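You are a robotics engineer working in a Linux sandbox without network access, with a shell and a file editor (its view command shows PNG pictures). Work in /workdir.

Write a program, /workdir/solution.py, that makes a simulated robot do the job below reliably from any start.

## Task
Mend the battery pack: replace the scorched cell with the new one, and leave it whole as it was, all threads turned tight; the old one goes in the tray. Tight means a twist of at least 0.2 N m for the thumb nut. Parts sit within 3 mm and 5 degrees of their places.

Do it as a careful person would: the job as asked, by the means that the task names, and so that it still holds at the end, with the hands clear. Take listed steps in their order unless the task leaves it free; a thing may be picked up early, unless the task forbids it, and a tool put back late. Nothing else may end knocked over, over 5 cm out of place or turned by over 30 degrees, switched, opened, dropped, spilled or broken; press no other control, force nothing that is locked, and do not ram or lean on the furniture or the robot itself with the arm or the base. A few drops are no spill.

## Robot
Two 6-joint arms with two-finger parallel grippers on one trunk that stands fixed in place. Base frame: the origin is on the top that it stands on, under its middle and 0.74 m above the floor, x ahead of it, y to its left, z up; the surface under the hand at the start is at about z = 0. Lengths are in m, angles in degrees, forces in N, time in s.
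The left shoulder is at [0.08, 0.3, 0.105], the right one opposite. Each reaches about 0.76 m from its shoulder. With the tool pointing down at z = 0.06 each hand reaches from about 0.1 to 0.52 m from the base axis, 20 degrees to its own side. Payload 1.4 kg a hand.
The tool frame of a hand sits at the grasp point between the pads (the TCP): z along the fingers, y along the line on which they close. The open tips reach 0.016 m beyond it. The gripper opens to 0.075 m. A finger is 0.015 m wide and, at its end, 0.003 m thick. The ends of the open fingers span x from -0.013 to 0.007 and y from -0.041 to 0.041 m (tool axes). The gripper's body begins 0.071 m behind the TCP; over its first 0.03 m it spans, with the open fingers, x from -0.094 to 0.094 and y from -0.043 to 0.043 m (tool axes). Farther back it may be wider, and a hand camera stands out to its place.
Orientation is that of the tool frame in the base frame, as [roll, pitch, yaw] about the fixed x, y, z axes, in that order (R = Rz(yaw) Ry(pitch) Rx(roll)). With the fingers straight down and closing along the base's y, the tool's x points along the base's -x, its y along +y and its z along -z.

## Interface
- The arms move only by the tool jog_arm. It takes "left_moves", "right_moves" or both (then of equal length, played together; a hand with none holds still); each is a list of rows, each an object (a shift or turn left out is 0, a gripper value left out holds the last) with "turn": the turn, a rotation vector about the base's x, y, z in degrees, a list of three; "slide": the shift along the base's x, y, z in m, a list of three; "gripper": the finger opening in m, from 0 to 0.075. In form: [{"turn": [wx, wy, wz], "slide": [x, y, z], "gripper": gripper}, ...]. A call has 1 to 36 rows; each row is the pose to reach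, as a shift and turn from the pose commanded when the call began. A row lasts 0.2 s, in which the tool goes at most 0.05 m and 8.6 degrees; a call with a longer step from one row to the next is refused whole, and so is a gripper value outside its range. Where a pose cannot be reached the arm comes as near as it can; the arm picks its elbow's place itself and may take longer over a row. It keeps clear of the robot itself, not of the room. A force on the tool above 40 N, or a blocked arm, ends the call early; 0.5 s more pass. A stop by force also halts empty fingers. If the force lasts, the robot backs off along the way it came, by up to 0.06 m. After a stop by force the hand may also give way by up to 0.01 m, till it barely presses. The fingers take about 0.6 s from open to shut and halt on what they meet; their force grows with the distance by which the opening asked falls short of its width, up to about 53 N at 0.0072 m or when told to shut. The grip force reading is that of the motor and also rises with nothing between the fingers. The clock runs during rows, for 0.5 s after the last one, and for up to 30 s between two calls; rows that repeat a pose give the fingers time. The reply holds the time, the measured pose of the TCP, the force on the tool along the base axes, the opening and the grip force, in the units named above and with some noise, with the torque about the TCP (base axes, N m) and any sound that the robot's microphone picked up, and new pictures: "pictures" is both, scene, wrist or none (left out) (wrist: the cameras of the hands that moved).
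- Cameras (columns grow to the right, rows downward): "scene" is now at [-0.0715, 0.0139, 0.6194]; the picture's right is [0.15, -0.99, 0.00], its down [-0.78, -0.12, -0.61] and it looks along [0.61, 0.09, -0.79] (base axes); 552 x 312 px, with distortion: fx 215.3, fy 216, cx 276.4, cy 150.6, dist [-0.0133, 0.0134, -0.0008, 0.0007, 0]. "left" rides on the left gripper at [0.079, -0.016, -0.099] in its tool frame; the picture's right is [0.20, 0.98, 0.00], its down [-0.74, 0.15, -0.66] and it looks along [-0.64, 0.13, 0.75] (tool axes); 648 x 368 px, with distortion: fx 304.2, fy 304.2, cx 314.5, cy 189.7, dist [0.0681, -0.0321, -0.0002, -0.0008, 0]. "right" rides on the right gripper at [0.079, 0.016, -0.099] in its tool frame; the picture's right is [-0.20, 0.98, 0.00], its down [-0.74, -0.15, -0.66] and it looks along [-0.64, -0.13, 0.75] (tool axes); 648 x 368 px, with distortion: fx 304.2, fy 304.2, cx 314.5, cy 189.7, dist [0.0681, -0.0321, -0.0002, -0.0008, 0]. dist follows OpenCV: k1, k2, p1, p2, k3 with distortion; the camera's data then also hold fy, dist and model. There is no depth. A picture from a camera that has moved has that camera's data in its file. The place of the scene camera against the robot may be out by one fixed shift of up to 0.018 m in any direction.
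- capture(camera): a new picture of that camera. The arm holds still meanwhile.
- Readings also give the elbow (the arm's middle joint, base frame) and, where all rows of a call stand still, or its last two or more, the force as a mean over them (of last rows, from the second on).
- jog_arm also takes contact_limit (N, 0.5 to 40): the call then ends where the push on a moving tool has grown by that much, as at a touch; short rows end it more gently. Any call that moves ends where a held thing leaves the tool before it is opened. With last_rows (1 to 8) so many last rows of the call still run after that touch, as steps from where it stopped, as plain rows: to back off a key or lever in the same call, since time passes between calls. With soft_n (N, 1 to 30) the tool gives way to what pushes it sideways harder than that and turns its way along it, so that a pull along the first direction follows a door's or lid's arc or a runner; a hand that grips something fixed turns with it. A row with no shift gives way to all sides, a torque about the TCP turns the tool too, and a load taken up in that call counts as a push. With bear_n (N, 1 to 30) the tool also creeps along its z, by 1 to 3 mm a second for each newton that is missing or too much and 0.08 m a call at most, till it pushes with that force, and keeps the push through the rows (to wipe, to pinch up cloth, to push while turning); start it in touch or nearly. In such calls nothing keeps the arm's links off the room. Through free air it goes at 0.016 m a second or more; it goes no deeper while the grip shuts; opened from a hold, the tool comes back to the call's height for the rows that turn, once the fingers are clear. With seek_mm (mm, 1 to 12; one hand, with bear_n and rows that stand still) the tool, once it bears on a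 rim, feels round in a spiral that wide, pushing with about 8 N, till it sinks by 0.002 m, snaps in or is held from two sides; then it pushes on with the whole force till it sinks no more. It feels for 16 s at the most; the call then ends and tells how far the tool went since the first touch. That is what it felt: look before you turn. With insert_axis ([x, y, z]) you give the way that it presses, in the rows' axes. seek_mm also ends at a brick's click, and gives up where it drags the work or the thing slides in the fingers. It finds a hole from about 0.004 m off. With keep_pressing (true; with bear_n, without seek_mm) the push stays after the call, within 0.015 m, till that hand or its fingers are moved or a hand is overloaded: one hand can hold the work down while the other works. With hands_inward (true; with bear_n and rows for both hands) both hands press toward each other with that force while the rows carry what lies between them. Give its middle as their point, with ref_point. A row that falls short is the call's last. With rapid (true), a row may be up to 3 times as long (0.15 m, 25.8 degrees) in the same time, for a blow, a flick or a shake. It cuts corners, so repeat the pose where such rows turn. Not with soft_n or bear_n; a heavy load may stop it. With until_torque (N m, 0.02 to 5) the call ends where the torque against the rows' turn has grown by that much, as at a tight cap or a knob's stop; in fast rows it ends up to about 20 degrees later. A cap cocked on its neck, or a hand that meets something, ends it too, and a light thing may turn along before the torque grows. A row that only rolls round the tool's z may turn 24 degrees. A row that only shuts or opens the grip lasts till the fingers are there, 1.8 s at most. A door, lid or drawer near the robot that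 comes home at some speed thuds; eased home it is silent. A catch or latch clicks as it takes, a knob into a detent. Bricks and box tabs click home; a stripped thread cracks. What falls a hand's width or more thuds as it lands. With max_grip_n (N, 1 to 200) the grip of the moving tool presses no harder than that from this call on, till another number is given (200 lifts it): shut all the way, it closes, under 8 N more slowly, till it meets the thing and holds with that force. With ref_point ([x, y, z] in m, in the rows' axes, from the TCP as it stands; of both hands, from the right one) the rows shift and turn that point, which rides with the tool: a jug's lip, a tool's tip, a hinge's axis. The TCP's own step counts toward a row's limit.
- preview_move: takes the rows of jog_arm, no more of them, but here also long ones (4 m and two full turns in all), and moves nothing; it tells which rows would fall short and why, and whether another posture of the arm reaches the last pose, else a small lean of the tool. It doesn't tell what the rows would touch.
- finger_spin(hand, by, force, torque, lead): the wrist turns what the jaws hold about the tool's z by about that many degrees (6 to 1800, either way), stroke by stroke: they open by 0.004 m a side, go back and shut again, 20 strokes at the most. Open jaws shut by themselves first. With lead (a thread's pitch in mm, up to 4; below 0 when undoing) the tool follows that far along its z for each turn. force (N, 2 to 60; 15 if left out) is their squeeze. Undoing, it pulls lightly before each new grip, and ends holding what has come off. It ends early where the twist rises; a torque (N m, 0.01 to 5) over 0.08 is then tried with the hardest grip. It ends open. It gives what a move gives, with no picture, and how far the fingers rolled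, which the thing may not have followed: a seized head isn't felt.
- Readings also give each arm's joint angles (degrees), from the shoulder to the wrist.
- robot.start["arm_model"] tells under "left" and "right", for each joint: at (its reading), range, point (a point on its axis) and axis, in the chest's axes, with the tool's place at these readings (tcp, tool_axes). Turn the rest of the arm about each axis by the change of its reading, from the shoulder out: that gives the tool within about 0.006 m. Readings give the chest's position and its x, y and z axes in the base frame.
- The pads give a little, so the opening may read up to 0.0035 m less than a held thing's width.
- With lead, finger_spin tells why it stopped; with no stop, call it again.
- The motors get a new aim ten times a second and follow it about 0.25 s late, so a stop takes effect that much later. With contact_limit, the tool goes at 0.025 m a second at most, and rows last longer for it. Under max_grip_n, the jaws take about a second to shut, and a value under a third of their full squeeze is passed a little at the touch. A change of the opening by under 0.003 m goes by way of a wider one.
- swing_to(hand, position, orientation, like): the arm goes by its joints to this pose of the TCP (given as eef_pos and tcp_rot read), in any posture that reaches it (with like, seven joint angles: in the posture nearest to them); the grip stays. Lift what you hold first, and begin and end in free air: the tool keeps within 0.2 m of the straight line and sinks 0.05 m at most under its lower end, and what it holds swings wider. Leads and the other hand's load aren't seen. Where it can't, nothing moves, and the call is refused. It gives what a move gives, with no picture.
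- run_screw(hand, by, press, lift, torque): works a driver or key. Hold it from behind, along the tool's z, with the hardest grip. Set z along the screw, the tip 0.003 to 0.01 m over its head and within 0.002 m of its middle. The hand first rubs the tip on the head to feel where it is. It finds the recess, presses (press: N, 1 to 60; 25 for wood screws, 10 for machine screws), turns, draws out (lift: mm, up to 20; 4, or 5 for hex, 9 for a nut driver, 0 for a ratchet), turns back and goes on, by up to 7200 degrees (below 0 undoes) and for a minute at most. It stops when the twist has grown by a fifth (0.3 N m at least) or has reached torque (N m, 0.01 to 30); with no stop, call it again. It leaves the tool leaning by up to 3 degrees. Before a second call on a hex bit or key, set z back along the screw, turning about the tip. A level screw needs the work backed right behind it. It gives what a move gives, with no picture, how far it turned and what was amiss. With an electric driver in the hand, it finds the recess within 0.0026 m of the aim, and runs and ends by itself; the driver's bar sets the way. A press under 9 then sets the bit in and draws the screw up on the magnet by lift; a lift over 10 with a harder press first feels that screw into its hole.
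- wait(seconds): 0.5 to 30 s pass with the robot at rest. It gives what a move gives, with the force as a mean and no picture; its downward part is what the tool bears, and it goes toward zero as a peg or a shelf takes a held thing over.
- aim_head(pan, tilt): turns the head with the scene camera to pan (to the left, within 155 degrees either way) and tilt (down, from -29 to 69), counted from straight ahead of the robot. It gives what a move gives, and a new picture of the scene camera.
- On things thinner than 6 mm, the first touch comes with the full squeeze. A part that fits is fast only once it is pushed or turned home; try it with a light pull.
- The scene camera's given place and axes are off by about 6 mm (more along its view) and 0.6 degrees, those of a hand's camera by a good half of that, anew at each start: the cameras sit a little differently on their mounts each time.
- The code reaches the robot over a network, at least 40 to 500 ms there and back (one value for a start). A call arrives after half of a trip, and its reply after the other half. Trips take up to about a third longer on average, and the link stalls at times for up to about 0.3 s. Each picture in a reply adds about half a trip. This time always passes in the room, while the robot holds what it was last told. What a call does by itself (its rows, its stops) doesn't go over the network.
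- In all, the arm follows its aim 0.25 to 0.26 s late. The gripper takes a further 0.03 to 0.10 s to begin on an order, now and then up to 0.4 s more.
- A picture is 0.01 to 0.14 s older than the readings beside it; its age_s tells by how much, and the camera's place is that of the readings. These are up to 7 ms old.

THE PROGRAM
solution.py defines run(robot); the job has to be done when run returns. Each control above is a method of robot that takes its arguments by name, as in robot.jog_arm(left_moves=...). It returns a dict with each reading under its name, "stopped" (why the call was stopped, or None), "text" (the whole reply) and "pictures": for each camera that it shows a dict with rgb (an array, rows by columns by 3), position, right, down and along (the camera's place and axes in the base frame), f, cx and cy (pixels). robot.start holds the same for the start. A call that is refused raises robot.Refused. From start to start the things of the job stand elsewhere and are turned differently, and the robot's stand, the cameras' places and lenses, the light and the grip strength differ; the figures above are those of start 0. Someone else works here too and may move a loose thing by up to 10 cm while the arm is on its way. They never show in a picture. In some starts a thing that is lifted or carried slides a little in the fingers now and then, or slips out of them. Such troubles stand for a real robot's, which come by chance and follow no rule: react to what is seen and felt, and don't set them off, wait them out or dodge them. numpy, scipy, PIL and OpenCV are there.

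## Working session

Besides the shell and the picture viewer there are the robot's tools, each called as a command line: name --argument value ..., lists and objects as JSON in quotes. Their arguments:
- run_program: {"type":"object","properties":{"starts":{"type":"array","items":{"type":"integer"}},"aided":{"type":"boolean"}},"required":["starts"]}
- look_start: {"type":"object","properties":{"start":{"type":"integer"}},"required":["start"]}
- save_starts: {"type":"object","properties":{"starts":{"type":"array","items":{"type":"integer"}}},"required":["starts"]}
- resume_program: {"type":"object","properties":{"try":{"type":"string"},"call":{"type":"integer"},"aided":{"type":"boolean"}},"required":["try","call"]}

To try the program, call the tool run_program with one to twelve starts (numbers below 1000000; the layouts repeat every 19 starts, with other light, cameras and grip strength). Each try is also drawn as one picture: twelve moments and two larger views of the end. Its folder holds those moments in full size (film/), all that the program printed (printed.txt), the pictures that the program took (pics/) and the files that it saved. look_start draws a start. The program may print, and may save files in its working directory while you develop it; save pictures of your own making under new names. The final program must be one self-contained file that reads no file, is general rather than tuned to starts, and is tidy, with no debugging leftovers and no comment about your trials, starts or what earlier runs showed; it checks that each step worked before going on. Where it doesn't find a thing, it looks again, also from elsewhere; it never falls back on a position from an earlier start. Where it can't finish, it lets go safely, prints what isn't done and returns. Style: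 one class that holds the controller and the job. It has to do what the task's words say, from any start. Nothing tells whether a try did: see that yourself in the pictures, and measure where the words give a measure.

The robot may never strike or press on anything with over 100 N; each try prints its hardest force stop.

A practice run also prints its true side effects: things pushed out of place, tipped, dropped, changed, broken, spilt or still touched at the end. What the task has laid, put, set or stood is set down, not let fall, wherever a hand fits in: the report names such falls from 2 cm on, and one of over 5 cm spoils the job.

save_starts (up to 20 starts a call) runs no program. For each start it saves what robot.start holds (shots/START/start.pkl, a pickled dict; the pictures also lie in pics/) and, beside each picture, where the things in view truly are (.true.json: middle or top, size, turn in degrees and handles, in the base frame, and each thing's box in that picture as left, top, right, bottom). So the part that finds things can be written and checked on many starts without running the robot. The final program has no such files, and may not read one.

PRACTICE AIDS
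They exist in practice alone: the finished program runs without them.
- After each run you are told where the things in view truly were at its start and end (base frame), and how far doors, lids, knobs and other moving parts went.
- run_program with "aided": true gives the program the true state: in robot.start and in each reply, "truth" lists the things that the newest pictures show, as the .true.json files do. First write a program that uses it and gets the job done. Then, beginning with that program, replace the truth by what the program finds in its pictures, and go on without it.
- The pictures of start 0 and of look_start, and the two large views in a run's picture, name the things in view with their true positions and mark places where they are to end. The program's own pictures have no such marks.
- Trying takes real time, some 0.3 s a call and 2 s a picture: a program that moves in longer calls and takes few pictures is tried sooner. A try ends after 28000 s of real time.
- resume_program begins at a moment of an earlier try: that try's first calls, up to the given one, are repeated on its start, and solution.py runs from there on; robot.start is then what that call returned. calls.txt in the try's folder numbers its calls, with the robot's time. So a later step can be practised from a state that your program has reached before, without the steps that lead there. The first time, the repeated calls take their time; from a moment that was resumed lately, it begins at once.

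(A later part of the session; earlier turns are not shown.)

```bash
cd /workdir; cat src/devbase.py; cat tmp/mk.py; echo ------; cat tmp/e6.py; echo ------; cat tmp/e5.py; echo -----; cat tmp/e8.py; cat tmp/allfake.sh; ls tmp runs
```

```text
import pickle, time, os
np.set_printoptions(precision=2, suppress=True, linewidth=200)
def show(d): return np.r_[d[:3]*1000,np.degrees(d[3:])].round(1)
class Dev(PackMender):
    def __init__(s, robot):
        s.log=[]; s.views=[]; s.n=0; s.t0=time.time(); s.true=robot.start.get('truth',[])
        super().__init__(robot)
    def call(s, control, **k):
        r=super().call(control, **k); s.n+=1
        extra=[l for l in r['text'].split('\n') if l and not l.startswith(('left_','right_','chest','head','time_s','taken')) and 'joints allow' not in l and 'truth' not in l[:10]]
        if extra or r['stopped']: print('   !!',s.n,r['stopped'],[e[:160] for e in extra])
        s.log.append((s.n,control,k,{a:b for a,b in r.items() if a not in('pictures','text')}))
        if control=='capture': s.truth()
        return r
    def tag(s): return '#%d t=%.0f r=%.0f'%(s.n,s.reply['time_s'],time.time()-s.t0)
    def st(s,tag=''):
        t=s.tool(); print(s.tag(),tag,'tool',(t[:3,3]*1000).round(1),'F',s.reading('contact_force'),s.reading('ft_torque'),'gap',s.reading('finger_gap'),s.reading('grasp_force'))
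    def move(s,g,*a,**k):
        try: super().move(g,*a,**k)
        finally: print(s.tag(),'touch' if k.get('touch') else 'move',(g[:3,3]*1000).round(1),'miss',show(difference(g,s.tool())),'F',s.reading('contact_force'))
    def travel(s,g,**k):
        r=super().travel(g,**k); print(s.tag(),'travel to',(g[:3,3]*1000).round(),np.degrees(s.joints()).round(),'room %.0f'%(s.last_room*1000),'miss',show(difference(g,s.tool()))); return r
    def grip(s,*a,**k):
        r=super().grip(*a,**k); s.st('grip %.3f'%a[0]); return r
    def look(s,*a,**k):
        v=super().look(*a,**k); p=s.reply['pictures'][s.side]
        s.views.append(dict(n=s.n,pic={**p,'rgb':cv2.imencode('.png',p['rgb'])[1]},seen=np.packbits(v.seen),frame=v.frame.copy(),mount=s.mount.copy(),pack=s.pack,joints=s.joints(),gap=s.reading('finger_gap'),side=s.side,truth=s.reply.get('truth'),offsets=s.offsets.copy(),shift=s.shift.copy(),play=s.play.copy(),fitted=dict(s.fitted),things=pickle.loads(pickle.dumps(s.things)),held=pickle.loads(pickle.dumps(s.held))))
        return v
    def truth(s):
        now=[(t['name'].split()[-1] if t['name']!='scorched cell' else 'old',*[int(round(c*1000)) for c in t['centre']],int(t['yaw']),int(t['tilt'])) for t in s.reply.get('truth',[]) if 'centre' in t]
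        known=s.__dict__.setdefault('known',[])
        near=lambda a,b: a[0]==b[0] and max(abs(a[i]-b[i]) for i in(1,2,3,5))<2 and (abs(a[4]-b[4])<3 or a[0] in('cell','old'))
        new=[t for t in now if not any(near(t,k) for k in known)]; known[:]=[k for k in known if not any(k[0]==t[0] and abs(k[1]-t[1])+abs(k[2]-t[2])<12 for t in new)]+new
        if new: print('    truth',' '.join('%s(%d,%d,%d y%d t%d)'%t for t in new))
    def state(s): return {k:v for k,v in s.__dict__.items() if k not in('robot','reply','log','views','t0','marks')}
    def mark(s,name):
        s.__dict__.setdefault('marks',{})[name]=pickle.dumps(s.state()); print(s.tag(),'MARK',name)
    def save(s): s.mark('end'); pickle.dump(dict(log=s.log,views=s.views,marks=s.marks),open('log.pkl','wb'))
    def attempt(s,step,*a):
        s.mark(' '.join([step.__name__]+list(map(str,a)))); return super().attempt(step,*a)
    def register(s,v,f):
        d=show(difference(f.frame,s.pack)); super().register(v,f)
        print(s.tag(),'pack %.2f'%f.support,f.count,d,'off',np.degrees(s.offsets[1:]).round(1),'at',(s.pack[:2,3]*1000).round(1),np.degrees(heading(s.pack)).round(1))
    def fit_pack(s,*a,**k):
        f=super().fit_pack(*a,**k)
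        if f.support<=0.66: print(s.tag(),'pack poor %.2f'%f.support,f.count,show(difference(f.frame,s.pack)))
        return f
    def inspect(s,v):
        b=s.held.frame; f=super().inspect(v); print(s.tag(),'in hand',s.held.name,'%.2f'%f.support,f.count,show(difference(s.held.frame,b)),(s.held.frame[:3,3]*1000).round(1)); return f
    def sight(s,v,name,wide=False):
        b=s.things[name].frame; r=super().sight(v,name,wide); f=s.last_fit; print(s.tag(),'sight',name,'WIDE'*wide,r,'%.2f'%f.support,f.count,show(difference(f.frame,b)),'at',(f.frame[:3,3]*1000).round(1)); return r
    def survey(s):
        super().survey(); print(s.tag(),'survey',' '.join('%s %.2f (%d,%d y%d)'%(k,t.score,*t.frame[:2,3]*1000,heading(t.frame)/DEG) for k,t in s.surveyed.items()))
    def scorched_slot(s,v):
        r=super().scorched_slot(v); print('    slot',r,s.last_colours); return r
# mk.py experiment.py [run dir, mark]
import sys,pickle,base64
s=''.join(open(f'/workdir/src/{f}.py').read() for f in('geom','kin','model','shapes','vision','ctrl','job','devbase'))
def hook(old,new):
    global s
    assert old in s,old
    s=s.replace(old,new+old,1)
hook("        if not self.follow(*min(ways","        self.last_room = min(ways, key=lambda way: way[0])[1]\n")
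hook("        if found.support > 0.66 and found.count > 25:","        self.last_fit = found\n")
hook("        order = np.argsort(colours)","        self.last_colours = colours\n")
if len(sys.argv)>2:
    st=pickle.load(open(sys.argv[2]+'/log.pkl','rb'))['marks'][sys.argv[3]]
    s+='\nimport base64\nSTATE=pickle.loads(base64.b64decode(%r))\n'%base64.b64encode(st); print('resume at call',pickle.loads(st)['n'])
s+=open(sys.argv[1]).read()+'''
def run(robot):
    s=Dev(robot)
    if 'STATE' in globals():
        s.__dict__.update(STATE)
        if s.side+'_eef_pos' not in s.reply: s.call('wait',seconds=0.5)
    import sys,io; out=sys.stdout
    if not getattr(s,'fake',0): sys.stdout=io.StringIO()
    try: job(s)
    except Exception:
        import traceback; print(traceback.format_exc())
    finally:
        s.save()
        if sys.stdout is not out:
            text=sys.stdout.getvalue(); sys.stdout=out; open('log.txt','w').write(text)
            print(' | '.join(l[:70] for l in text.split('\\n') if 'Trying' in l or 'Error' in l or 'RESULT' in l)[-300:])
'''
open('/workdir/solution.py','w').write(s)
------
def job(s):
    s.get_bearings()
    s.attempt(s.bring_pack_near)
    s.attempt(s.stand_up,'new cell')
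    for k in (0,1): s.attempt(s.take_nut_off,k)
    s.attempt(s.take_lid_off)
    s.attempt(s.discard_old_cell)
    s.attempt(s.fit_new_cell)
    s.attempt(s.fit_lid)
    for k in (0,1): s.attempt(s.fit_nut,k)
    if getattr(s,'fake',0): s.attempt(s.put_pack_back)
------
K=np.array([80,80,80,10,10,10.])
def play(s,cmds,start,**k):
    t0=forward(s.foot,start)
    return s.call('jog_arm',**{s.side+'_moves':[dict(slide=list(r[:3]),turn=list(np.degrees(r[3:]))) for r in [difference(t,t0) for t in forward(s.foot,np.array(cmds))]]},**k)
def job(s):
    x=POSTS[0]
    s.grip(0.036); s.watch_pack()
    for F,inward,rel,steps in ((25,0.02,90,5),(25,0.02,0,4)):
        yaws=heading(s.pack)+(rel+35)*DEG+np.array([0,np.pi]); gs=pose(s.on_pack(x,NUT_SEAT+23))@downward(yaws)
        g=gs[np.argmin(abs(s.joints_for(gs)[:,5]+35*DEG))]
        s.move(raised(s.tool(),0.006)); s.move(raised(g,0.006)); s.watch_pack(); g[:3,3]=s.on_pack(x,NUT_SEAT+23); s.move(g); s.settle(g); s.grip(0,200); s.st('gripped'); print(np.degrees(s.joints())); s.look(); s.truth('thumb nut','pack base')
        t0=s.tool(); last=s.joints()
        def cmd(turn,share):
            t=nudged(t0,np.r_[0,0,0,0,0,-turn*DEG]); q=s.joints_for(t)
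            return q+share*(levers(s.foot+s.shift,q+s.offsets,t0[:3,3]+s.pack[:3,0]*inward)[:3].T@[0,0,-F])/K
        c=[cmd(0,a) for a in (0.2,0.4,0.6,0.8,1,1,1,1)]; play(s,c,last); last=c[-1]; s.st('pressed'); print('   moved',show(difference(s.tool(),t0)),'lag',np.degrees(last-s.joints()))
        for k in range(steps):
            c=[cmd(15*k+a,1) for a in (3,6,9,12,15,15,15,15)]; r=play(s,c,last); last=c[-1]; s.st('turn %d'%(15*k+15)); print('   moved',show(difference(s.tool(),t0)),'lag',np.degrees(last-s.joints()))
            if r['stopped']: return
            s.call('capture',camera='right'); s.truth('thumb nut','pack base')
        e=15*steps
        c=[cmd(e-3,1)]+[cmd(e-3,a) for a in (0.8,0.6,0.4,0.2,0,0)]; play(s,c,last); s.st('released'); s.grip(0.036); s.st('open'); s.unsettle(0.003,10); s.watch_pack(0.03); s.truth('thumb nut','pack base')
-----
def nut(s,tag):
    s.call('capture',camera=s.side)
    n=[t for t in s.reply['truth'] if 'nut' in t['name']]; b=[t for t in s.reply['truth'] if 'base' in t['name'] or 'board' in t['name']]
    n=min(n,key=lambda t:np.linalg.norm(np.array(t['centre'])-s.tool()[:3,3]))
    if b: s.byaw=b[0]['yaw']
    print('>>',tag,'nut z %.1f rel %.0f tilt %.1f'%(n['centre'][2]*1000,(n['yaw']-s.byaw)%360,n['tilt']),'base',[(round(t['yaw']),round(t['centre'][2]*1000,1),t['tilt']) for t in b[:1]],'J6 %.0f'%(s.joints()[5]/DEG),'z %.1f'%(s.tool()[2,3]*1000),'F',s.reading('contact_force'),s.reading('ft_torque'),s.reply['stopped'])
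    return n['centre'][2]*1000
share=np.cumsum([1,2]+[3]*7+[2,1])/27
def turn(s,h,sense,**k):
    return s.follow(0.022,s.joints_for(s.at_nut(0,h,sense*(110-220*share))),rapid=True,**k)
def back(s,h,sense):
    s.follow(0.036,s.joints_for(s.at_nut(0,h,-sense*(110-220*share))),rapid=True); s.unsettle(0.001,0.7); s.watch_pack()
def job(s):
    s.get_bearings(); s.attempt(s.bring_pack_near); s.mark('near')
    s.reach_nut(0,0,110)
    for k in range(8): s.twirl(0,0.6*(k+1),1)
    nut(s,'eight'); s.mark('eight')
    for k in range(7):
        for j in range(2):
            y=s.byaw
            ok=turn(s,5.4+0.4*j,1,until_torque=0.08); nut(s,'undo %d %d %s'%(k,j,ok))
            if abs((s.byaw-y+180)%360-180)>4: return stuck(s,(s.byaw-y+180)%360-180)
            if not ok:
                r=s.joints()[5]/DEG; s.follow(s.joints_for(s.at_nut(0,5.8,np.linspace(r,-110,int((r+110)/20)+2)[1:])),rapid=True); nut(s,'rest')
                if abs((s.byaw-y+180)%360-180)>4: return stuck(s,(s.byaw-y+180)%360-180)
            if j==0: back(s,5.6,1)
        turn(s,3,-1); nut(s,'in 1'); back(s,5.5,-1); turn(s,3,-1); nut(s,'in 2')
    print('RESULT never stuck')
def stuck(s,d):
    print('RESULT stuck',d)
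    p=s.on_pack(POSTS[0],0); s.pack=pose(p)@turned(Z,d*DEG)@pose(-p)@s.pack; s.unsettle(0.003,3)
    s.grip(0.036); s.watch_pack(); s.mark('stuck'); nut(s,'open')
    r=s.joints()[5]/DEG; s.move(s.at_nut(0,6,r)); s.grip(0.022)
    for up in (2,4,6,8):
        s.follow(s.joints_for(s.at_nut(0,5.8+up,np.array([r]*2))),touch=True); nut(s,'pull %d'%up)
    s.follow(s.joints_for(s.at_nut(0,9,np.array([r]*2))),touch=True)
    for a in list(range(20,161,20))+list(range(140,-1,-20)):
        s.follow(s.joints_for(s.at_nut(0,10,np.array([min(110,r+a)]*1))),touch=True); nut(s,'back %d'%a)
    s.follow(s.joints_for(s.at_nut(0,14,np.array([r]*2))),touch=True); nut(s,'pull')
cd /workdir; mkdir -p tmp/fk
seq 0 18 | xargs -P2 -I{} sh -c 'OMP_NUM_THREADS=1 python3 tmp/fake.py {} > tmp/fk/{}.txt 2>&1'
for n in $(seq 0 18); do echo "== $n $(grep -c . tmp/fk/$n.txt) $(tail -n1 tmp/fk/$n.txt)"; awk '/MARK/{m=$5" "$6} /CLOSE|Trying|Error/{print "   ",m,$0}' tmp/fk/$n.txt | cut -c1-170 | head -${1:-8}; done
runs:
002_start1
003_start17
004_start16
005_start16
006_start16
007_start10
007_start15
007_start16
008_start10
008_start16
009_start10
009_start16
010_start10
010_start15
010_start16
011_start15
012_start15
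014_start0
014_start1
014_start11
014_start16
014_start17
014_start2
014_start3
014_start5
014_start8
014_start9
015_start8
016_start8
017_start8
018_start1
018_start10
018_start15
018_start16
018_start3
018_start8
018_start9

tmp:
a.txt
allfake.sh
b.txt
base.py
cases.py
d16.pkl
dbg.py
dev.py
e1.py
e2.py
e3.py
e4.py
e5.py
e6.py
e7.py
e8.py
fake.py
fits.pkl
fits2.pkl
fk
kin.py
lay.py
m.png
m2.png
m3.png
map.py
mk.py
mont.py
nutcases.pkl
o1.txt
o2.txt
scenes0.png
scenes1.png
src_old
t1.py
t10.py
t11.py
t12.py
t13.py
t14.py
t2.py
t20.py
t21.py
t22.py
t23.py
t24.py
t3.py
t4.py
t5.py
t6.py
t7.py
t8.py
t9.py
tab.py
top.py
tri.py
v1.py
vision_old.py
```

```bash
cd /workdir; cat tmp/fake.py; echo ------; cat tmp/dev.py; echo -----; cat tmp/lay.py; echo; ls runs/014_start0; cat runs/014_start0/log.txt 2>/dev/null | head -5; ls runs/018_start1
```

```text
# kinematic stand-in: perfect arm, perfect sight; reports the least room on the way
import pickle,sys,json,glob,copy,numpy as np,time
sys.path.insert(0,'/workdir/tmp')
G={}; exec(open('/workdir/solution.py').read(),G); globals().update({k:v for k,v in G.items() if k[:2]!='__'})
from map import things
exec('def true_things'+open('/workdir/tmp/lay.py').read().split('def true_things')[1].split('if __name__')[0])
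class R:
    class Refused(Exception): pass
    def __init__(s,n):
        s.start=pickle.load(open(f'/workdir/shots/{n}/start.pkl','rb')); s.r=dict(s.start); s.width=0.024
    def jog_arm(s,**k):
        for h in('left','right'):
            if h+'_moves' in k:
                m=k[h+'_moves']; assert len(m)<=36
                s.r[h+'_eef_pos']=(np.array(s.r[h+'_eef_pos'])+m[-1]['slide']).tolist()
                s.r[h+'_tcp_rot']=(Rotation.from_rotvec(m[-1]['turn'],degrees=True)*Rotation.from_euler('xyz',s.r[h+'_tcp_rot'],degrees=True)).as_euler('xyz',degrees=True).tolist()
                for r in m:
                    if 'gripper' in r: s.r[h+'_finger_gap']=r['gripper'] or s.width
                s.r['time_s']+=0.2*len(m)+0.7
        s.r['stopped']=None; s.r['text']=''; return dict(s.r)
    def capture(s,**k): s.r['stopped']=None; s.r['text']=''; return dict(s.r)
    def wait(s,**k): return s.capture()
n=int(sys.argv[1]); T=true_things(n); D=Dev; D.fake=1
ok=lambda f: Record(support=1.0,count=999,frame=f)
D.fit_pack=lambda s,v,*a,**k: ok(s.pack); D.save=lambda s:None; D.register=lambda s,*a:None; D.inspect=lambda s,v:None
D.look=lambda s,**k:None; D.sight=lambda s,*a,**k:True; D.scorched_slot=lambda s,v:3
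def survey(s): s.surveyed={k:Record(shape=sh,frame=F,score=1) for k,(sh,F) in T.items()}
D.survey=survey
def hold(s,name,shape,frame):
    s.robot.width=2*bounds(shape)[0,3]-0.001; PackMender.hold(s,name,shape,frame); s.robot.width=0.025
D.hold=hold
orig=D.call
def call(s,control,**k):
    if control=='jog_arm' and s.side:
        t0=s.read_tool(s.side); rows=[np.zeros(6)]+[np.r_[r['slide'],np.radians(r['turn'])] for r in k[s.side+'_moves']]
        K=[nudged(t0,r) for r in rows]
        tools=np.array([nudged(a,difference(b,a)*u) for a,b in zip(K,K[1:]) for u in(.33,.67,1)])
        obs={n:(t.shape,t.frame) for n,t in s.things.items()}; obs['pack']=(s.pack_shape(),s.pack); o=s.obstacles(); obs['stand']=o[-2]; obs['idle']=o[-1]
        fr=links(s.foot,backward(s.foot,tools)); P=np.array([f[:,:3,3] for f in fr[2:5]]); arm=np.concatenate([P[0]+(P[1]-P[0])*u for u in np.linspace(0,1,8)]+[P[2]])
        out=[]
        for n,(sh,F) in obs.items():
            for what,cloud,lim in (('hand',scatter(tools,HULL),0.004 if n in('pack','lid','new cell','old cell','nut 0','nut 1') else 0.012),('held',scatter(tools@s.held.frame,outline(s.held.shape,Z,0.01)[0]) if s.held else None,0.004),('arm',arm,0.05)):
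                if cloud is None or (what=='arm' and n=='stand'): continue
                d=distance(sh,apply(inverse(F),cloud)).min()
                if d<lim and (len(rows)>3) and (n not in ('pack','lid','new cell','old cell','nut 0','nut 1') and not (n=='tray' and what=='held' and 'old' in s.held.name) or sys._getframe(2).f_code.co_name=='travel'): out.append('%s-%s %.0f'%(what,n,d*1000))
        if out: print('CLOSE #%d'%(s.n+1),sys._getframe(2).f_code.co_name,out)
    return orig(s,control,**k)
D.call=call
run(R(n))
------
import pickle,sys,time
for f in ('geom','kin','model','shapes','vision'): exec(open(f'/workdir/src/{f}.py').read())
def camframe(p): return pose(p['position'],Rotation.from_matrix(np.c_[p['right'],p['down'],p['along']]).as_matrix())
def toolframe(r,h): return pose(r[h+'_eef_pos'],Rotation.from_euler('xyz',r[h+'_tcp_rot'],degrees=True).as_matrix())
def draw(view,res,sc=2,crop=None):
    im=(np.clip(view.rgb*0.6,0,1)**0.8*255).astype(np.uint8)[:,:,::-1].copy(); im[~view.seen]=(im[~view.seen]*0.7+[50,0,0]).astype(np.uint8)
    im=cv2.resize(im,None,fx=sc,fy=sc,interpolation=cv2.INTER_CUBIC)
    for r in res:
        if not hasattr(r,'edges'): continue
        px=project(view,apply(r.frame,r.edges.points))
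        for p,s,m in zip(px,r.sure,r.miss):
            c=(0,255,255) if s>0.15 and abs(m)<1 else (255,0,255)
            cv2.circle(im,(int(((p[0]+.5)*sc-.5)*8),int(((p[1]+.5)*sc-.5)*8)),6,c,-1,cv2.LINE_AA,3)
    return im[::-1,::-1]
def grid(ims,cols,out='/workdir/tmp/m.png'):
    H=max(i.shape[0] for i in ims);W=max(i.shape[1] for i in ims)
    ims=[cv2.copyMakeBorder(np.ascontiguousarray(i),0,H-i.shape[0],0,W-i.shape[1],0) for i in ims]
    while len(ims)%cols: ims.append(np.zeros_like(ims[0]))
    cv2.imwrite(out,np.vstack([np.hstack(ims[i:i+cols]) for i in range(0,len(ims),cols)]))
np.set_printoptions(precision=2,suppress=True,linewidth=170)
def show(d): return np.r_[d[:3]*1000,np.degrees(d[3:])].round(2)
def bundle(views,frames,build,par,free,iters=4,reaches=(4,3,2,2),others=None):
    """build(par)->shape (or list per view); refine par[free] and the frames"""
    par=dict(par); frames=list(frames)
    for it in range(iters):
        n=len(free); H=np.eye(n)/2.0**2; g=np.zeros(n); fits=[]
        for k,v in enumerate(views):
            sh=np.array(build(par,k)); f=fit(v,sh,frames[k],spread(10,10,10,5,5,5),reaches=(reaches[it],)*2,others=others[k] if others else ()); frames[k]=f.frame; fits.append(f)
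            if f.count<30: continue
            e=f.edges; S=sh[e.solids]
            c=np.c_[S[:,:2],S[:,4]]; h=np.c_[S[:,2:4],S[:,5]-S[:,4]]; u=(e.points-c)/h
            now=project(v,apply(f.frame,e.points)); miss=((f.goal-now)*f.across).sum(1)
            Jp=[]
            for name in free:
                q=dict(par); q[name]+=0.01; S=np.array(build(q,k))[e.solids]
                pts=np.c_[S[:,:2],S[:,4]]+u*np.c_[S[:,2:4],S[:,5]-S[:,4]]
                Jp.append(((project(v,apply(f.frame,pts))-now)*f.across).sum(1)/0.01)
            Jp=np.array(Jp).T
            Jf=np.stack([((project(v,apply(nudged(f.frame,1e-5*d),e.points))-now)*f.across).sum(1)/1e-5 for d in np.eye(6)],1)
            w=f.sure*(1-(miss/(reaches[it]+0.3)).clip(-1,1)**2)**2
            A=Jf.T@(w[:,None]*Jf)+np.eye(6)*1e2; B=Jf.T@(w[:,None]*Jp)
            H+=Jp.T@(w[:,None]*Jp)-B.T@np.linalg.solve(A,B); g+=Jp.T@(w*miss)-B.T@np.linalg.solve(A,Jf.T@(w*miss))
        d=np.linalg.solve(H,g)
        for name,x in zip(free,d): par[name]+=x
        print('it',it,'support',np.round([f.support for f in fits],2))
    sd=np.sqrt(np.diag(np.linalg.inv(H)))
    print(', '.join(f'{n}={par[n]:.2f}({s:.2f})' for n,s in zip(free,sd)))
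    return par,fits
def load(run):
    L=pickle.load(open(f'/workdir/runs/{run}/log.pkl','rb')); out={}
    for v in L['views']:
        p=dict(v['pic']); p['rgb']=cv2.imdecode(p['rgb'],1); w=develop(p,v['frame']); w.seen=np.unpackbits(v['seen'])[:w.seen.size].reshape(w.seen.shape)>0
        w.raw=p['rgb']; w.__dict__.update({k:x for k,x in v.items() if k not in('pic','seen','frame')}); out[v['n']]=w
    return out,L
def plain(v,sc=1): 
    im=draw(v,[],sc).copy(); cv2.putText(im,str(v.n),(5,20),0,0.7,(255,255,0),2); return im
def crop(v,point,half=40,sc=6,res=()):
    c=np.rint(project(v,np.array([point]))[0]).astype(int); im=draw(v,res,sc)[::-1,::-1]
    im=cv2.copyMakeBorder(np.ascontiguousarray(im),*[half*sc]*4,0); c=c.clip(0,[647,367])
    o=np.ascontiguousarray(im[c[1]*sc:(c[1]+2*half)*sc,c[0]*sc:(c[0]+2*half)*sc][::-1,::-1])
    d=apply(inverse(v.frame),point)[2]; cv2.line(o,(10,30),(10+int(0.01/d*v.lens[0,0]*sc),30),(255,255,0),2); cv2.putText(o,str(v.n),(5,20),0,0.6,(255,255,0),1); return o
-----
exec(open('/workdir/tmp/dev.py').read())
from map import things
S=420
def px(p): return (int(250-p[1]*S),int(370-p[0]*S))
def poly(im,shape,F,col):
    b=bounds(shape)[0]; P=apply(F,np.array([[b[0]+i*b[2],b[1]+j*b[3],0] for i,j in((1,1),(1,-1),(-1,-1),(-1,1))]))
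    cv2.polylines(im,[np.array([px(p) for p in P])],True,col,1)
def true_things(n):
    out={}
    for t in things(n):
        if 'centre' not in t: continue
        fr=lambda z=0: flat(*t['centre'][:2],t['yaw']*DEG,z)
        if t['name']=='pack base': out['pack']=(BASE,fr())
        if t['name']=='tray': out['tray']=(TRAY,fr())
        if t['name']=='cell holder': out['holder']=(HOLDER,fr())
        if t['name']=='leaflet': out['leaflet']=(LEAFLET,fr()@shifted(y=-0.0965)@LEANING)
        if t['name']=='cell' and t['centre'][2]<0.035: out['new cell']=(CELL,fr(0.0325))
    return out
if __name__=='__main__':
    ims=[]
    for n in range(19):
        im=np.full((400,500,3),235,np.uint8); T=true_things(n); s=pickle.load(open(f'shots/{n}/start.pkl','rb'))
        for y in (0.3,-0.3):
            for r in (0.05,0.2,0.39): cv2.circle(im,px((0.06,y)),int(r*S),(190,190,190),1)
        for k,(sh,F) in T.items(): poly(im,sh,F,{'pack':(0,0,0),'tray':(0,0,220),'holder':(60,160,200),'leaflet':(120,120,120),'new cell':(200,160,0)}[k])
        cv2.circle(im,px(apply(T['pack'][1],[-0.09,0,0])),4,(0,0,255),-1)
        for h in('left','right'): cv2.circle(im,px(s[h+'_eef_pos']),5,(0,160,0),1)
        cv2.putText(im,str(n),(5,20),0,0.7,(0,0,0),2); cv2.rectangle(im,(0,0),(499,399),(0,0,0),1); ims.append(im)
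        f=np.array([0.06,0.3 if n in(0,1,5,8,12,18) else -0.3]); r=lambda p: np.linalg.norm(p[:2]-f)
        P=T['pack'][1]; print(n,'nuts r %.2f %.2f'%tuple(r(apply(P,[x,0,0])) for x in(-.082,.082)),' '.join('%s %.2f'%(k,r(T[k][1][:3,3])) for k in('tray','new cell') if k in T))
    grid(ims,4)

calls.txt
film
film.png
log.pkl
pics
printed.txt
solution.py
calls.txt
film
film.png
log.pkl
log.txt
pics
printed.txt
solution.py
```

View /workdir/start0/pics/000_scene.png

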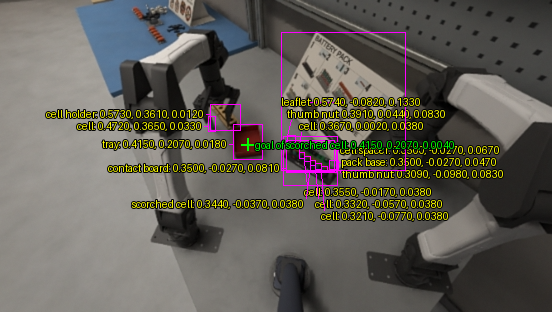

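```bash
cd /workdir; cut -c1-170 runs/012_start15/printed.txt | grep -v "^   !!" | tail -48
```

```text
   moved [-1.2  2.3 -3.5  0.1  0.6  0.2] lag [-0.26  3.12  3.58 -4.27  6.05 -0.03]
#40 t=93 r=51 turn 15 tool [ 250.2 -158.6   95. ] F [-0.7, -2.8, 26.3] [-0.27, -0.15, 0.12] gap 0.0229 59.5
   moved [ -0.5   1.9  -4.6  -0.    0.7 -13. ] lag [-0.35  3.05  3.33 -4.78  4.84  1.7 ]
    truth nut(247,-165,83 y-68 t0)
#42 t=95 r=60 turn 30 tool [ 250.3 -159.2   95.4] F [-1.0, -2.1, 23.8] [-0.18, -0.17, 0.16] gap 0.0229 60.0
   moved [ -0.4   1.3  -4.1   0.2   0.8 -28.1] lag [-0.09  3.25  3.24 -5.07  3.29  1.87]
    truth nut(247,-165,83 y-83 t0) nut(363,-281,83 y-45 t0)
#44 t=98 r=69 turn 45 tool [ 250.4 -159.7   95.5] F [-1.9, -1.1, 24.8] [-0.4, -0.25, 0.24] gap 0.0229 60.4
   moved [ -0.2   0.8  -4.    0.3   0.8 -43. ] lag [ 0.02  3.39  3.13 -4.97  1.85  2.08]
    truth nut(247,-165,83 y-98 t0)
#46 t=100 r=79 turn 60 tool [ 249.8 -160.1   96.1] F [1.6, -0.4, 27.2] [-0.2, -0.06, 0.28] gap 0.0229 60.3
   moved [ -0.8   0.4  -3.5   0.2   0.9 -57.6] lag [-0.03  3.44  3.21 -4.86  0.49  2.42]
    truth nut(247,-165,83 y-112 t0) nut(363,-282,83 y-45 t0)
#48 t=103 r=88 turn 75 tool [ 249.2 -161.1   95.3] F [1.5, -0.4, 27.1] [-0.43, 0.1, 0.31] gap 0.0229 59.5
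   moved [ -1.4  -0.6  -4.2  -0.2   0.9 -72.5] lag [ 0.07  3.32  3.16 -4.31 -0.76  2.6 ]
    truth base(305,-224,47 y-45 t0) nut(247,-165,83 y-127 t0) nut(362,-282,83 y-45 t0)
#50 t=105 r=96 released tool [ 249.8 -160.    98.4] F [1.1, -0.9, 3.0] [-0.16, 0.04, 0.01] gap 0.0229 60.3
#51 t=106 r=98 grip(0.036,) tool [ 249.8 -160.    98.3] F [1.2, -1.0, 0.8] [0.0, 0.07, 0.02] gap 0.0361 0.1
#51 t=106 r=98 open tool [ 249.8 -160.    98.3] F [1.2, -1.0, 0.8] [0.0, 0.07, 0.02] gap 0.0361 0.1
#52 t=106 r=99 pack 0.92 607 [-0.3  0.6 -0.5  0.1 -0.3 -0. ] off [-0.2  0.1  2.3 -1.9 -2.7] play [ 0.  -0.  -0.1  0.2 -0.  -0. ] at [ 306.3 -219.7] -45.7
#53 t=108 r=100 move miss [ 1.2  1.4  3.4  0.2 -0.5 -0.1] F [-0.4, 0.2, -0.6]
#54 t=110 r=101 move miss [ 0.7 -0.3  1.4  0.  -0.4 -0.3] F [0.8, 0.4, -0.8]
#55 t=110 r=102 pack 0.90 303 [-0.1 -1.4  0.2 -0.1  0.1 -0.4] off [-0.2  0.1  2.3 -1.9 -2.7] play [ 0.2 -0.   0.   0.1 -0.  -0.1] at [ 306.5 -220.2] -45.9
#56 t=112 r=103 move miss [ 0.1 -0.3 -0.1  0.1  0.2 -0.2] F [-1.4, -0.6, -0.4]
#57 t=113 r=106 grip(0, 200) tool [ 249.4 -161.    98. ] F [0.0, 1.6, 0.8] [-0.05, 0.04, 0.03] gap 0.0237 60.1
#57 t=113 r=106 gripped tool [ 249.4 -161.    98. ] F [0.0, 1.6, 0.8] [-0.05, 0.04, 0.03] gap 0.0237 60.1
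[ 28.96  -3.45 113.3   67.82   1.65  42.68]
    truth base(305,-224,47 y-46 t0)
#59 t=116 r=113 pressed tool [ 249.4 -160.9   95.9] F [1.3, -1.1, 25.1] [-0.28, 0.02, -0.04] gap 0.0237 60.3
   moved [ 0.   0.1 -2.1 -0.1  0.   0. ] lag [-0.07  3.56  3.62 -3.66 -1.19 -0.05]
#60 t=118 r=119 turn 15 tool [ 249.1 -161.5   95.5] F [3.2, 1.5, 23.9] [-0.42, 0.25, 0.39] gap 0.0237 60.5
   moved [ -0.3  -0.6  -2.4  -0.1  -0.  -12.2] lag [-0.3   3.31  3.9  -2.45 -2.17  2.5 ]
    truth base(303,-225,47 y-47 t0) nut(247,-165,83 y-139 t0)
#62 t=120 r=128 turn 30 tool [ 247.4 -160.7   95.7] F [-0.4, -1.0, 21.5] [0.02, -0.2, 0.29] gap 0.0237 59.9
   moved [ -2.1   0.3  -2.3  -0.3   0.5 -27.2] lag [-0.47  3.05  4.24 -1.54 -3.09  2.31]
    truth base(294,-230,47 y-53 t0) nut(245,-164,83 y-154 t0)
#64 t=123 r=136 turn 45 tool [ 243.6 -159.1   95.5] F [0.4, -1.2, 22.0] [0.14, -0.24, 0.35] gap 0.0237 59.9
   moved [ -5.8   1.9  -2.5   0.    1.7 -42.3] lag [-0.23  3.08  4.12 -0.33 -4.74  2.53]
    truth base(274,-237,47 y-67 t0) nut(241,-162,83 y-168 t0)
#66 t=125 r=144 turn 60 tool [ 240.  -156.9   95.1] F [1.0, 0.2, 19.5] [0.08, -0.18, 0.33] gap 0.0237 59.5
   moved [ -9.5   4.1  -2.9   0.2   2.8 -57.1] lag [-0.26  3.28  3.89  1.21 -5.82  2.63]
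    truth base(252,-240,47 y-80 t0) nut(238,-159,83 y178 t0)
#68 t=128 r=152 released tool [ 242.4 -156.4   97.3] F [-4.0, 1.0, -2.8] [0.24, 0.05, -0.04] gap 0.0237 59.9
#69 t=129 r=155 grip(0.036,) tool [ 247.1 -160.2   98. ] F [-2.4, 0.2, -2.3] [0.06, 0.02, 0.02] gap 0.0357 0.0
#69 t=129 r=155 open tool [ 247.1 -160.2   98. ] F [-2.4, 0.2, -2.3] [0.06, 0.02, 0.02] gap 0.0357 0.0
#70 t=129 r=158 PACK POOR 0.23 98 [-14.2  -0.4   0.3  -0.3  -0.2  -6.2]
    truth base(253,-240,47 y-80 t0) nut(239,-159,83 y178 t0) nut(267,-321,83 y-80 t0)
#70 t=129 r=158 MARK end
```

```bash
cd /workdir; grep -h "sight" runs/014_start*/printed.txt | grep -E "tray|lid" | cut -c1-150 | head -50; grep -h "in hand" runs/014_start*/printed.txt | awk '{print $6, $7, $8, $9}' | awk '{k=$1; v=($1=="lid")?$2:$3; a[k]=a[k]" "v} END{for(k in a) print k, a[k]}'
```

```text
#158 t=459 r=842 sight tray  False 0.62 87 [ 4.1  6.5 -3.7 -0.2  0.  -6. ] at [425.1 211.3  -3.7]
#160 t=463 r=850 sight tray WIDE True 0.90 63 [-2.6  4.8 -0.2 -0.   0.  -6.1] at [418.4 209.7  -0.2]
#162 t=467 r=857 sight tray  True 0.77 89 [ 8.2  2.3 -3.9 -0.1  0.1  0.2] at [426.6 212.   -4. ]
#164 t=470 r=862 sight tray  True 0.74 85 [ 5.7  1.  -0.6 -0.   0.1 -0.1] at [432.3 213.   -4.6]
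#195 t=530 r=932 sight lid  True 0.77 320 [ 0.6  1.   2.7 -0.1  0.2 -0.1] at [120.6 101.    2.7]
#197 t=533 r=938 sight lid  False 0.65 326 [ 0.4  0.4 -0.1  0.1  0.   0.1] at [121.  101.4   2.6]
#199 t=542 r=950 sight lid WIDE True 0.98 410 [ 1.3  0.5 -1.2  0.3 -0.1  0.2] at [122.  101.5   1.5]
#201 t=550 r=960 sight lid  True 0.71 217 [-0.9 -0.4  0.8 -0.1  0.2 -0.2] at [121.1 101.1   2.3]
#203 t=554 r=968 sight lid  False 0.61 247 [-0.2  0.3  0.3 -0.1 -0.1 -0.1] at [120.9 101.3   2.6]
#205 t=561 r=979 sight lid WIDE True 0.98 410 [ 1.7  0.5 -0.9  0.  -0.2  0.5] at [122.8 101.6   1.4]
#207 t=569 r=987 sight lid  True 0.72 216 [-1.1 -0.2  1.2 -0.1  0.2 -0.3] at [121.7 101.4   2.6]
#209 t=572 r=994 sight lid  False 0.56 227 [-0.6 -0.2  0.1 -0.1 -0.1 -0.1] at [121.1 101.2   2.7]
#211 t=580 r=1005 sight lid WIDE True 0.99 411 [ 1.3 -0.2 -1.1  0.1 -0.2  0.3] at [123.  101.2   1.5]
#213 t=587 r=1014 sight lid  True 0.74 241 [-1.9 -0.1  0.8 -0.   0.1 -0.5] at [121.1 101.1   2.3]
#215 t=591 r=1020 sight lid  True 0.70 386 [-0.2  0.2  0.5 -0.1 -0.2  0.1] at [120.9 101.3   2.8]
#141 t=416 r=723 sight tray  False 0.55 53 [-10.3  -8.1  -0.    0.   -0.   -6.2] at [548.2 294.7  -0. ]
#143 t=422 r=736 sight tray WIDE False 0.53 85 [-3.2 -1.4 -5.5 -0.3  0.  -5.3] at [555.3 301.4  -5.5]
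#145 t=427 r=745 sight tray WIDE False 0.62 85 [-1.8  0.5 -2.  -0.2  0.1 -6. ] at [556.7 303.4  -2. ]
#147 t=433 r=755 sight tray WIDE True 0.81 156 [-3.  -7.5 -4.4  0.9  0.7 -5.8] at [555.4 295.3  -4.4]
#149 t=440 r=765 sight tray  True 0.84 109 [-2.8  3.7  2.7 -0.2 -0.3 -0. ] at [552.6 299.   -1.7]
#159 t=431 r=903 sight tray  True 0.92 110 [ 0.4 -1.3  1.5  0.2  0.  -1. ] at [330.1 -23.7   1.5]
#152 t=490 r=833 sight tray  False 0.66 96 [-3.8  3.3 -0.5 -0.1  0.2 -3.5] at [338.2  58.6  -0.5]
#154 t=496 r=843 sight tray WIDE True 0.68 123 [ 0.3  7.7  1.   0.3  0.8 -3.4] at [342.4  63.1   1. ]
#156 t=503 r=853 sight tray  True 0.75 83 [-3.5 -2.4  0.6 -0.  -0.1  0.5] at [338.9  60.6   1.5]
#168 t=447 r=836 sight tray  True 0.76 115 [ 1.9 20.6  7.1 -0.5 -0.2 -2.3] at [432.  164.8   7.1]
#170 t=452 r=844 sight tray  True 0.82 106 [ 0.4 -6.4 -1.3  0.9 -0.6 -2.3] at [432.5 158.4   5.7]
#161 t=450 r=881 sight tray  False 0.44 55 [  9.  -13.5  -1.4   0.1   0.   -3.8] at [325.2   6.4  -1.4]
#163 t=456 r=891 sight tray WIDE True 0.72 119 [-7.   7.  -1.1 -0.7 -0.  -3.8] at [309.2  26.9  -1.1]
#165 t=462 r=900 sight tray  False 0.52 61 [ 6.2 -9.6 -0.8  0.1  0.   0.2] at [315.3  17.3  -1.9]
#167 t=467 r=909 sight tray WIDE True 0.69 127 [ 3.4  3.4  0.4  0.8  0.2 -0.4] at [312.5  30.3  -0.7]
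#169 t=473 r=918 sight tray  False 0.64 76 [-4.6 -4.8 -0.7  0.1  0.   0.2] at [308.   25.4  -1.4]
#171 t=479 r=927 sight tray WIDE True 0.70 108 [-4.  -3.4 -0.7 -0.5 -0.   0.4] at [308.5  26.9  -1.4]
#173 t=485 r=935 sight tray  False 0.64 76 [-0.9 -2.2 -0.7  0.1  0.   0.1] at [307.6  24.7  -2.1]
#175 t=490 r=943 sight tray WIDE True 0.66 121 [ 3.6  3.   0.5  0.5  0.  -0.3] at [312.1  30.   -0.9]
#177 t=496 r=952 sight tray  False 0.65 78 [-4.3 -4.7 -0.6  0.1  0.   0.1] at [307.7  25.2  -1.5]
#179 t=502 r=962 sight tray WIDE True 0.68 104 [-3.7 -3.3 -0.3 -0.4 -0.   0.2] at [308.3  26.7  -1.2]
#196 t=530 r=1001 sight tray  True 0.93 108 [ 0.7 -3.4  1.  -0.   0.  -0.3] at [309.   23.3  -0.1]
#225 t=689 r=1260 sight tray  True 0.72 84 [ 1.4 -0.2  3.6  0.1  0.2 -0.5] at [309.5  18.6   3.6]
nut  0.93 0.89 0.97 0.89 0.86 0.96 0.94 0.93 0.79 0.93 0.81 0.88 0.89 0.70 0.91 0.59 0.82 0.89 0.89 0.93 0.85 0.84 0.84 0.79 0.93 0.87 0.79 0.82 0.78 0.93 0.87
new  0.56 0.96 0.68 0.47 0.97 1.00 0.55 0.98 0.97 0.88 0.69 0.98 0.90 0.33 0.94 0.87 0.86 0.93 0.86 0.68 0.67 0.89 0.55 0.95 0.34
lid  0.49 0.61 0.51 0.71 0.78 0.81 0.59 0.69 0.63
old  0.13 0.13 0.17 0.11 0.99 0.52 0.95 0.22 0.20
```

```bash
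cd /workdir; for d in runs/014_start*; do echo "== $d $(grep -c . $d/printed.txt) $(grep -E 'MARK' $d/printed.txt | tail -n2 | head -1)"; grep -E "Trying|Error|!! [0-9]+ [a-zA-Z]" $d/printed.txt | grep -v "None" | cut -c1-200 | head -8; done
```

```text
== runs/014_start0 346 #247 t=660 r=1127 MARK fit_nut 1
Trying again: the nut 1 can't be found
Trying again: the nut 1 can't be found
Trying again: the nut 1 can't be found
    raise RuntimeError(f"the {name} can't be found")
RuntimeError: the nut 1 can't be found
== runs/014_start1 294 #155 t=450 r=778 MARK fit_new_cell
   !! 27 stopped in row 8 (left hand): the held thing left the tool; the commanded pose is now the measured one ['stopped in row 8 (left hand): the held thing left the tool; the commanded pose is now 
Trying again: the new cell slipped out of the fingers
Trying again: the new cell doesn't stay where it is seen
Trying again: the new cell doesn't stay where it is seen
Trying again: the new cell doesn't stay where it is seen
    raise RuntimeError(f"the {name} doesn't stay where it is seen")
RuntimeError: the new cell doesn't stay where it is seen
== runs/014_start11 300 #165 t=441 r=915 MARK fit_new_cell
Trying again: the new cell doesn't stay where it is seen
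Trying again: the new cell doesn't stay where it is seen
Trying again: the new cell doesn't stay where it is seen
    raise RuntimeError(f"the {name} doesn't stay where it is seen")
RuntimeError: the new cell doesn't stay where it is seen
== runs/014_start16 294 #162 t=515 r=866 MARK fit_new_cell
Trying again: the new cell doesn't stay where it is seen
Trying again: the new cell doesn't stay where it is seen
Trying again: the new cell doesn't stay where it is seen
    raise RuntimeError(f"the {name} doesn't stay where it is seen")
RuntimeError: the new cell doesn't stay where it is seen
== runs/014_start17 278 #176 t=463 r=858 MARK fit_new_cell
Trying again: the new cell doesn't stay where it is seen
Trying again: the new cell doesn't stay where it is seen
Trying again: the new cell doesn't stay where it is seen
    raise RuntimeError(f"the {name} doesn't stay where it is seen")
RuntimeError: the new cell doesn't stay where it is seen
== runs/014_start2 313 #202 t=541 r=1013 MARK fit_new_cell
Trying again: the tray doesn't stay where it is seen
Trying again: the new cell doesn't stay where it is seen
Trying again: the new cell doesn't stay where it is seen
Trying again: the new cell doesn't stay where it is seen
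    raise RuntimeError(f"the {name} doesn't stay where it is seen")
RuntimeError: the new cell doesn't stay where it is seen
== runs/014_start3 345 #231 t=701 r=1272 MARK fit_new_cell
Trying again: the hand can't get at the new cell
Trying again: the hand can't get at the new cell
Trying again: the hand can't get at the new cell
Trying again: the new cell doesn't stay where it is seen
Trying again: the new cell doesn't stay where it is seen
Trying again: the new cell doesn't stay where it is seen
    raise RuntimeError(f"the {name} doesn't stay where it is seen")
RuntimeError: the new cell doesn't stay where it is seen
== runs/014_start5 90 #23 t=88 r=207 MARK stand_up new cell
   !! 39 stopped in row 28 (right hand): the arm was blocked (forearm on something outside); the commanded pose is now the measured one ['the right forearm leant on something, up to 26 N', 'stops so f
Trying again: the hand was stopped on its way (stopped in row 28 (right hand): the arm was blocked (forearm on something outside); the commanded pose is now the measured one)
   !! 41 stopped in row 3 (right hand): the arm was blocked (forearm on something outside); the commanded pose is now the measured one ['the right forearm leant on something, up to 47 N', 'hardest pre
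Trying again: the hand was stopped on its way (stopped in row 3 (right hand): the arm was blocked (forearm on something outside); the commanded pose is now the measured one)
   !! 43 stopped in row 3 (right hand): the arm was blocked (forearm on something outside); the commanded pose is now the measured one ['the right forearm leant on something, up to 43 N', 'hardest pre
Trying again: the hand was stopped on its way (stopped in row 3 (right hand): the arm was blocked (forearm on something outside); the commanded pose is now the measured one)
   !! 45 stopped in row 3 (right hand): the arm was blocked (forearm on something outside); the commanded pose is now the measured one ['the right forearm leant on something, up to 27 N', 'hardest pre
    raise RuntimeError(f"the hand was stopped on its way ({self.reply['stopped']})")
== runs/014_start8 152 #45 t=92 r=191 MARK take_nut_off 0
Trying again: the pack has shifted under the hand
Trying again: the pack has shifted under the hand
Trying again: the pack has shifted under the hand
    raise RuntimeError("the pack has shifted under the hand")
RuntimeError: the pack has shifted under the hand
== runs/014_start9 194 #92 t=270 r=507 MARK take_nut_off 1
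Trying again: the pack has shifted under the hand
Trying again: the pack has shifted under the hand
Trying again: the pack has shifted under the hand
    raise RuntimeError("the pack has shifted under the hand")
RuntimeError: the pack has shifted under the hand
```

```bash
cd /workdir; grep -n -B14 -A30 "slipped" runs/014_start1/printed.txt | cut -c1-190 | head -80
```

```text
19-#15 t=38 r=84 move [393.6 198.9  51.2] miss [-2.1 -0.9 -1.7  0.   0.4 -0.1] F [-1.3, 0.3, -1.4]
20-#16 t=40 r=86 grip 0.000 tool [396.  200.2  53.2] F [-0.2, -0.7, 1.1] [0.02, -0.04, -0.01] gap 0.0171 34.9
21-#17 t=46 r=94 travel to [350. 302.  37.] [-18.  34.  96.  75.  22.  35.] room 19 miss [ 1.8 -0.2 -0.7  0.3  0.5  0.1]
22-    truth cell(339,321,31 y-141 t89)
23-#18 t=46 r=96 in hand new cell 0.97 85 [-0.1  0.2  0.3 -0.   1.6  0. ] [11.5  0.2 19.1]
24-#19 t=49 r=98 touch [350.  302.1  13.6] miss [ 0.1 -0.3 -3.3 -0.5 -0.5  0.2] F [-2.8, 0.8, 0.7]
25-#20 t=50 r=100 touch [349.9 302.4  16.4] miss [-0.9  0.4 -0.4 -0.3 -0.3  0. ] F [-0.9, 0.1, 0.4]
26-#21 t=51 r=101 grip 0.027 tool [350.9 302.   16.8] F [-1.9, -0.4, 1.0] [0.02, 0.03, 0.02] gap 0.0273 0.1
27-    truth cell(339,319,9 y29 t90)
28-#23 t=55 r=106 sight new cell  True 0.82 102 [-1.7 -1.3 -1.1  0.   0.  -0.1] at [338.3 318.7   7.9]
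29-#24 t=57 r=107 move [331.7 330.2  20.3] miss [-1.2 -0.2  0.7 -0.   0.1 -0.1] F [-0.9, -1.5, -0.6]
30-#25 t=59 r=108 move [331.7 330.2  20.3] miss [ 0.1 -0.9 -1.2  0.   0.3 -0.1] F [-0.6, -0.7, 0.6]
31-#26 t=60 r=110 grip 0.000 tool [331.5 331.   21.4] F [-2.0, -2.3, 0.6] [0.02, -0.01, -0.01] gap 0.0168 37.6
32-   !! 27 stopped in row 8 (left hand): the held thing left the tool; the commanded pose is now the measured one ['stopped in row 8 (left hand): the held thing left the tool; the commanded
33:Trying again: the new cell slipped out of the fingers
34-#28 t=64 r=114 grip 0.010 tool [325.3 330.5  75.4] F [-1.3, -0.7, -1.8] [-0.05, -0.04, 0.02] gap 0.0102 0.0
35-#29 t=66 r=115 move [325.3 330.5 115.4] miss [-0.8 -1.4 -2.1 -0.3  0.5 -0. ] F [-0.8, -1.4, -0.4]
36-#29 t=66 r=115 MARK take_nut_off 0
37-#30 t=71 r=118 travel to [311. 125. 119.] [-43.  -0. 106.  72.  -3. 110.] room 9 miss [ 0.6 -0.4 -0.2  0.  -0.2  0.2]
38-#31 t=71 r=120 pack 0.84 346 [-0.3 -0.1  0.5 -0.1 -0.2 -0.3] off [0.1 0.2 3.2 2.7 0.9] at [255.8  65.1] -131.9
39-#32 t=74 r=122 move [310.6 126.1  98.5] miss [-1.3 -0.5 -1.8  0.1  0.1 -0.1] F [1.6, -2.7, 2.8]
40-#33 t=75 r=123 move [310.6 126.1  98.5] miss [ 0.2 -0.2  0.4  0.   0.   0. ] F [-0.6, 0.0, 0.2]
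41-    truth nut(306,129,84 y97 t0)
42-#36 t=85 r=143 pack 0.87 384 [ 0.2 -0.5  0.3 -0.3 -0.2  0.3] off [0.  0.1 3.5 2.7 0.9] at [255.6  65.9] -131.8
43-    truth nut(307,129,84 y-27 t0) nut(197,8,83 y-132 t0)
44-#39 t=96 r=167 pack 0.83 356 [ 1.   0.3  0.2 -0.1 -0.   0. ] off [0.  0.1 3.5 2.7 0.9] at [256.   66.3] -131.9
45-    truth nut(308,129,85 y-150 t0)
46-#42 t=107 r=191 pack 0.85 371 [ 0.7 -0.2  0.   0.1  0.  -0.1] off [0.  0.1 3.5 2.7 0.9] at [256.7  66. ] -132.1
47-    truth base(253,68,47 y-133 t0) spacer(253,68,68 y-133 t0) board(253,68,81 y-133 t0) nut(308,129,86 y86 t0)
48-#45 t=118 r=215 pack 0.87 380 [ 0.3 -0.4  0.  -0.   0.  -0.1] off [0.  0.1 3.5 2.8 0.9] at [257.2  65.8] -132.2
49-    truth nut(309,128,87 y-38 t0)
50-#48 t=129 r=233 pack 0.86 377 [-0.1  0.2 -0.3  0.3  0.1 -0.1] off [0.  0.1 3.5 2.7 0.9] at [257.7  65.1] -132.3
51-    truth nut(309,128,87 y-163 t0)
52-#51 t=140 r=250 pack 0.83 365 [ 1.2 -0.4  0.4 -0.2 -0.1  0.1] off [0.  0.1 3.5 2.7 0.9] at [258.1  64.9] -132.3
53-    truth nut(310,127,88 y71 t0)
54-#54 t=151 r=268 pack 0.88 389 [-0.6 -0.6  0.   0.1  0.1 -0.5] off [0.  0.1 3.5 2.7 1. ] at [258.5  64.4] -132.7
55-    truth base(255,67,47 y-134 t0) spacer(255,67,68 y-134 t0) board(255,67,81 y-134 t0) nut(312,126,88 y-54 t0)
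56-#57 t=162 r=286 pack 0.87 403 [ 1.9 -0.4 -0.2 -0.  -0.1 -0.4] off [0.  0.1 3.5 2.7 0.9] at [259.3  64. ] -133.1
57-    truth nut(312,126,89 y-177 t0) nut(199,7,83 y-134 t0)
58-#60 t=173 r=303 pack 0.87 395 [-0.1 -0.6  0.3  0.2  0.1 -0.2] off [0.  0.1 3.5 2.7 1. ] at [260.  63.] -133.4
59-    truth base(256,65,47 y-135 t0) spacer(256,65,68 y-135 t1) board(256,65,81 y-135 t1) nut(314,123,89 y59 t0)
60-#63 t=184 r=320 pack 0.86 366 [ 1.3 -0.9  0.4  0.   0.  -0.7] off [0.  0.1 3.5 2.7 1. ] at [261.  62.] -134.0
61-#64 t=187 r=323 grip 0.000 tool [316.5 122.  104.3] F [0.8, 0.8, 0.5] [-0.04, 0.0, 0.02] gap 0.0239 33.7
62-#65 t=189 r=327 move [316.5 122.  124.3] miss [ 0.2 -1.1  2.4 -0.2 -0.2  0. ] F [0.7, -0.8, -0.5]
63-    truth nut(312,125,106 y60 t0)
```

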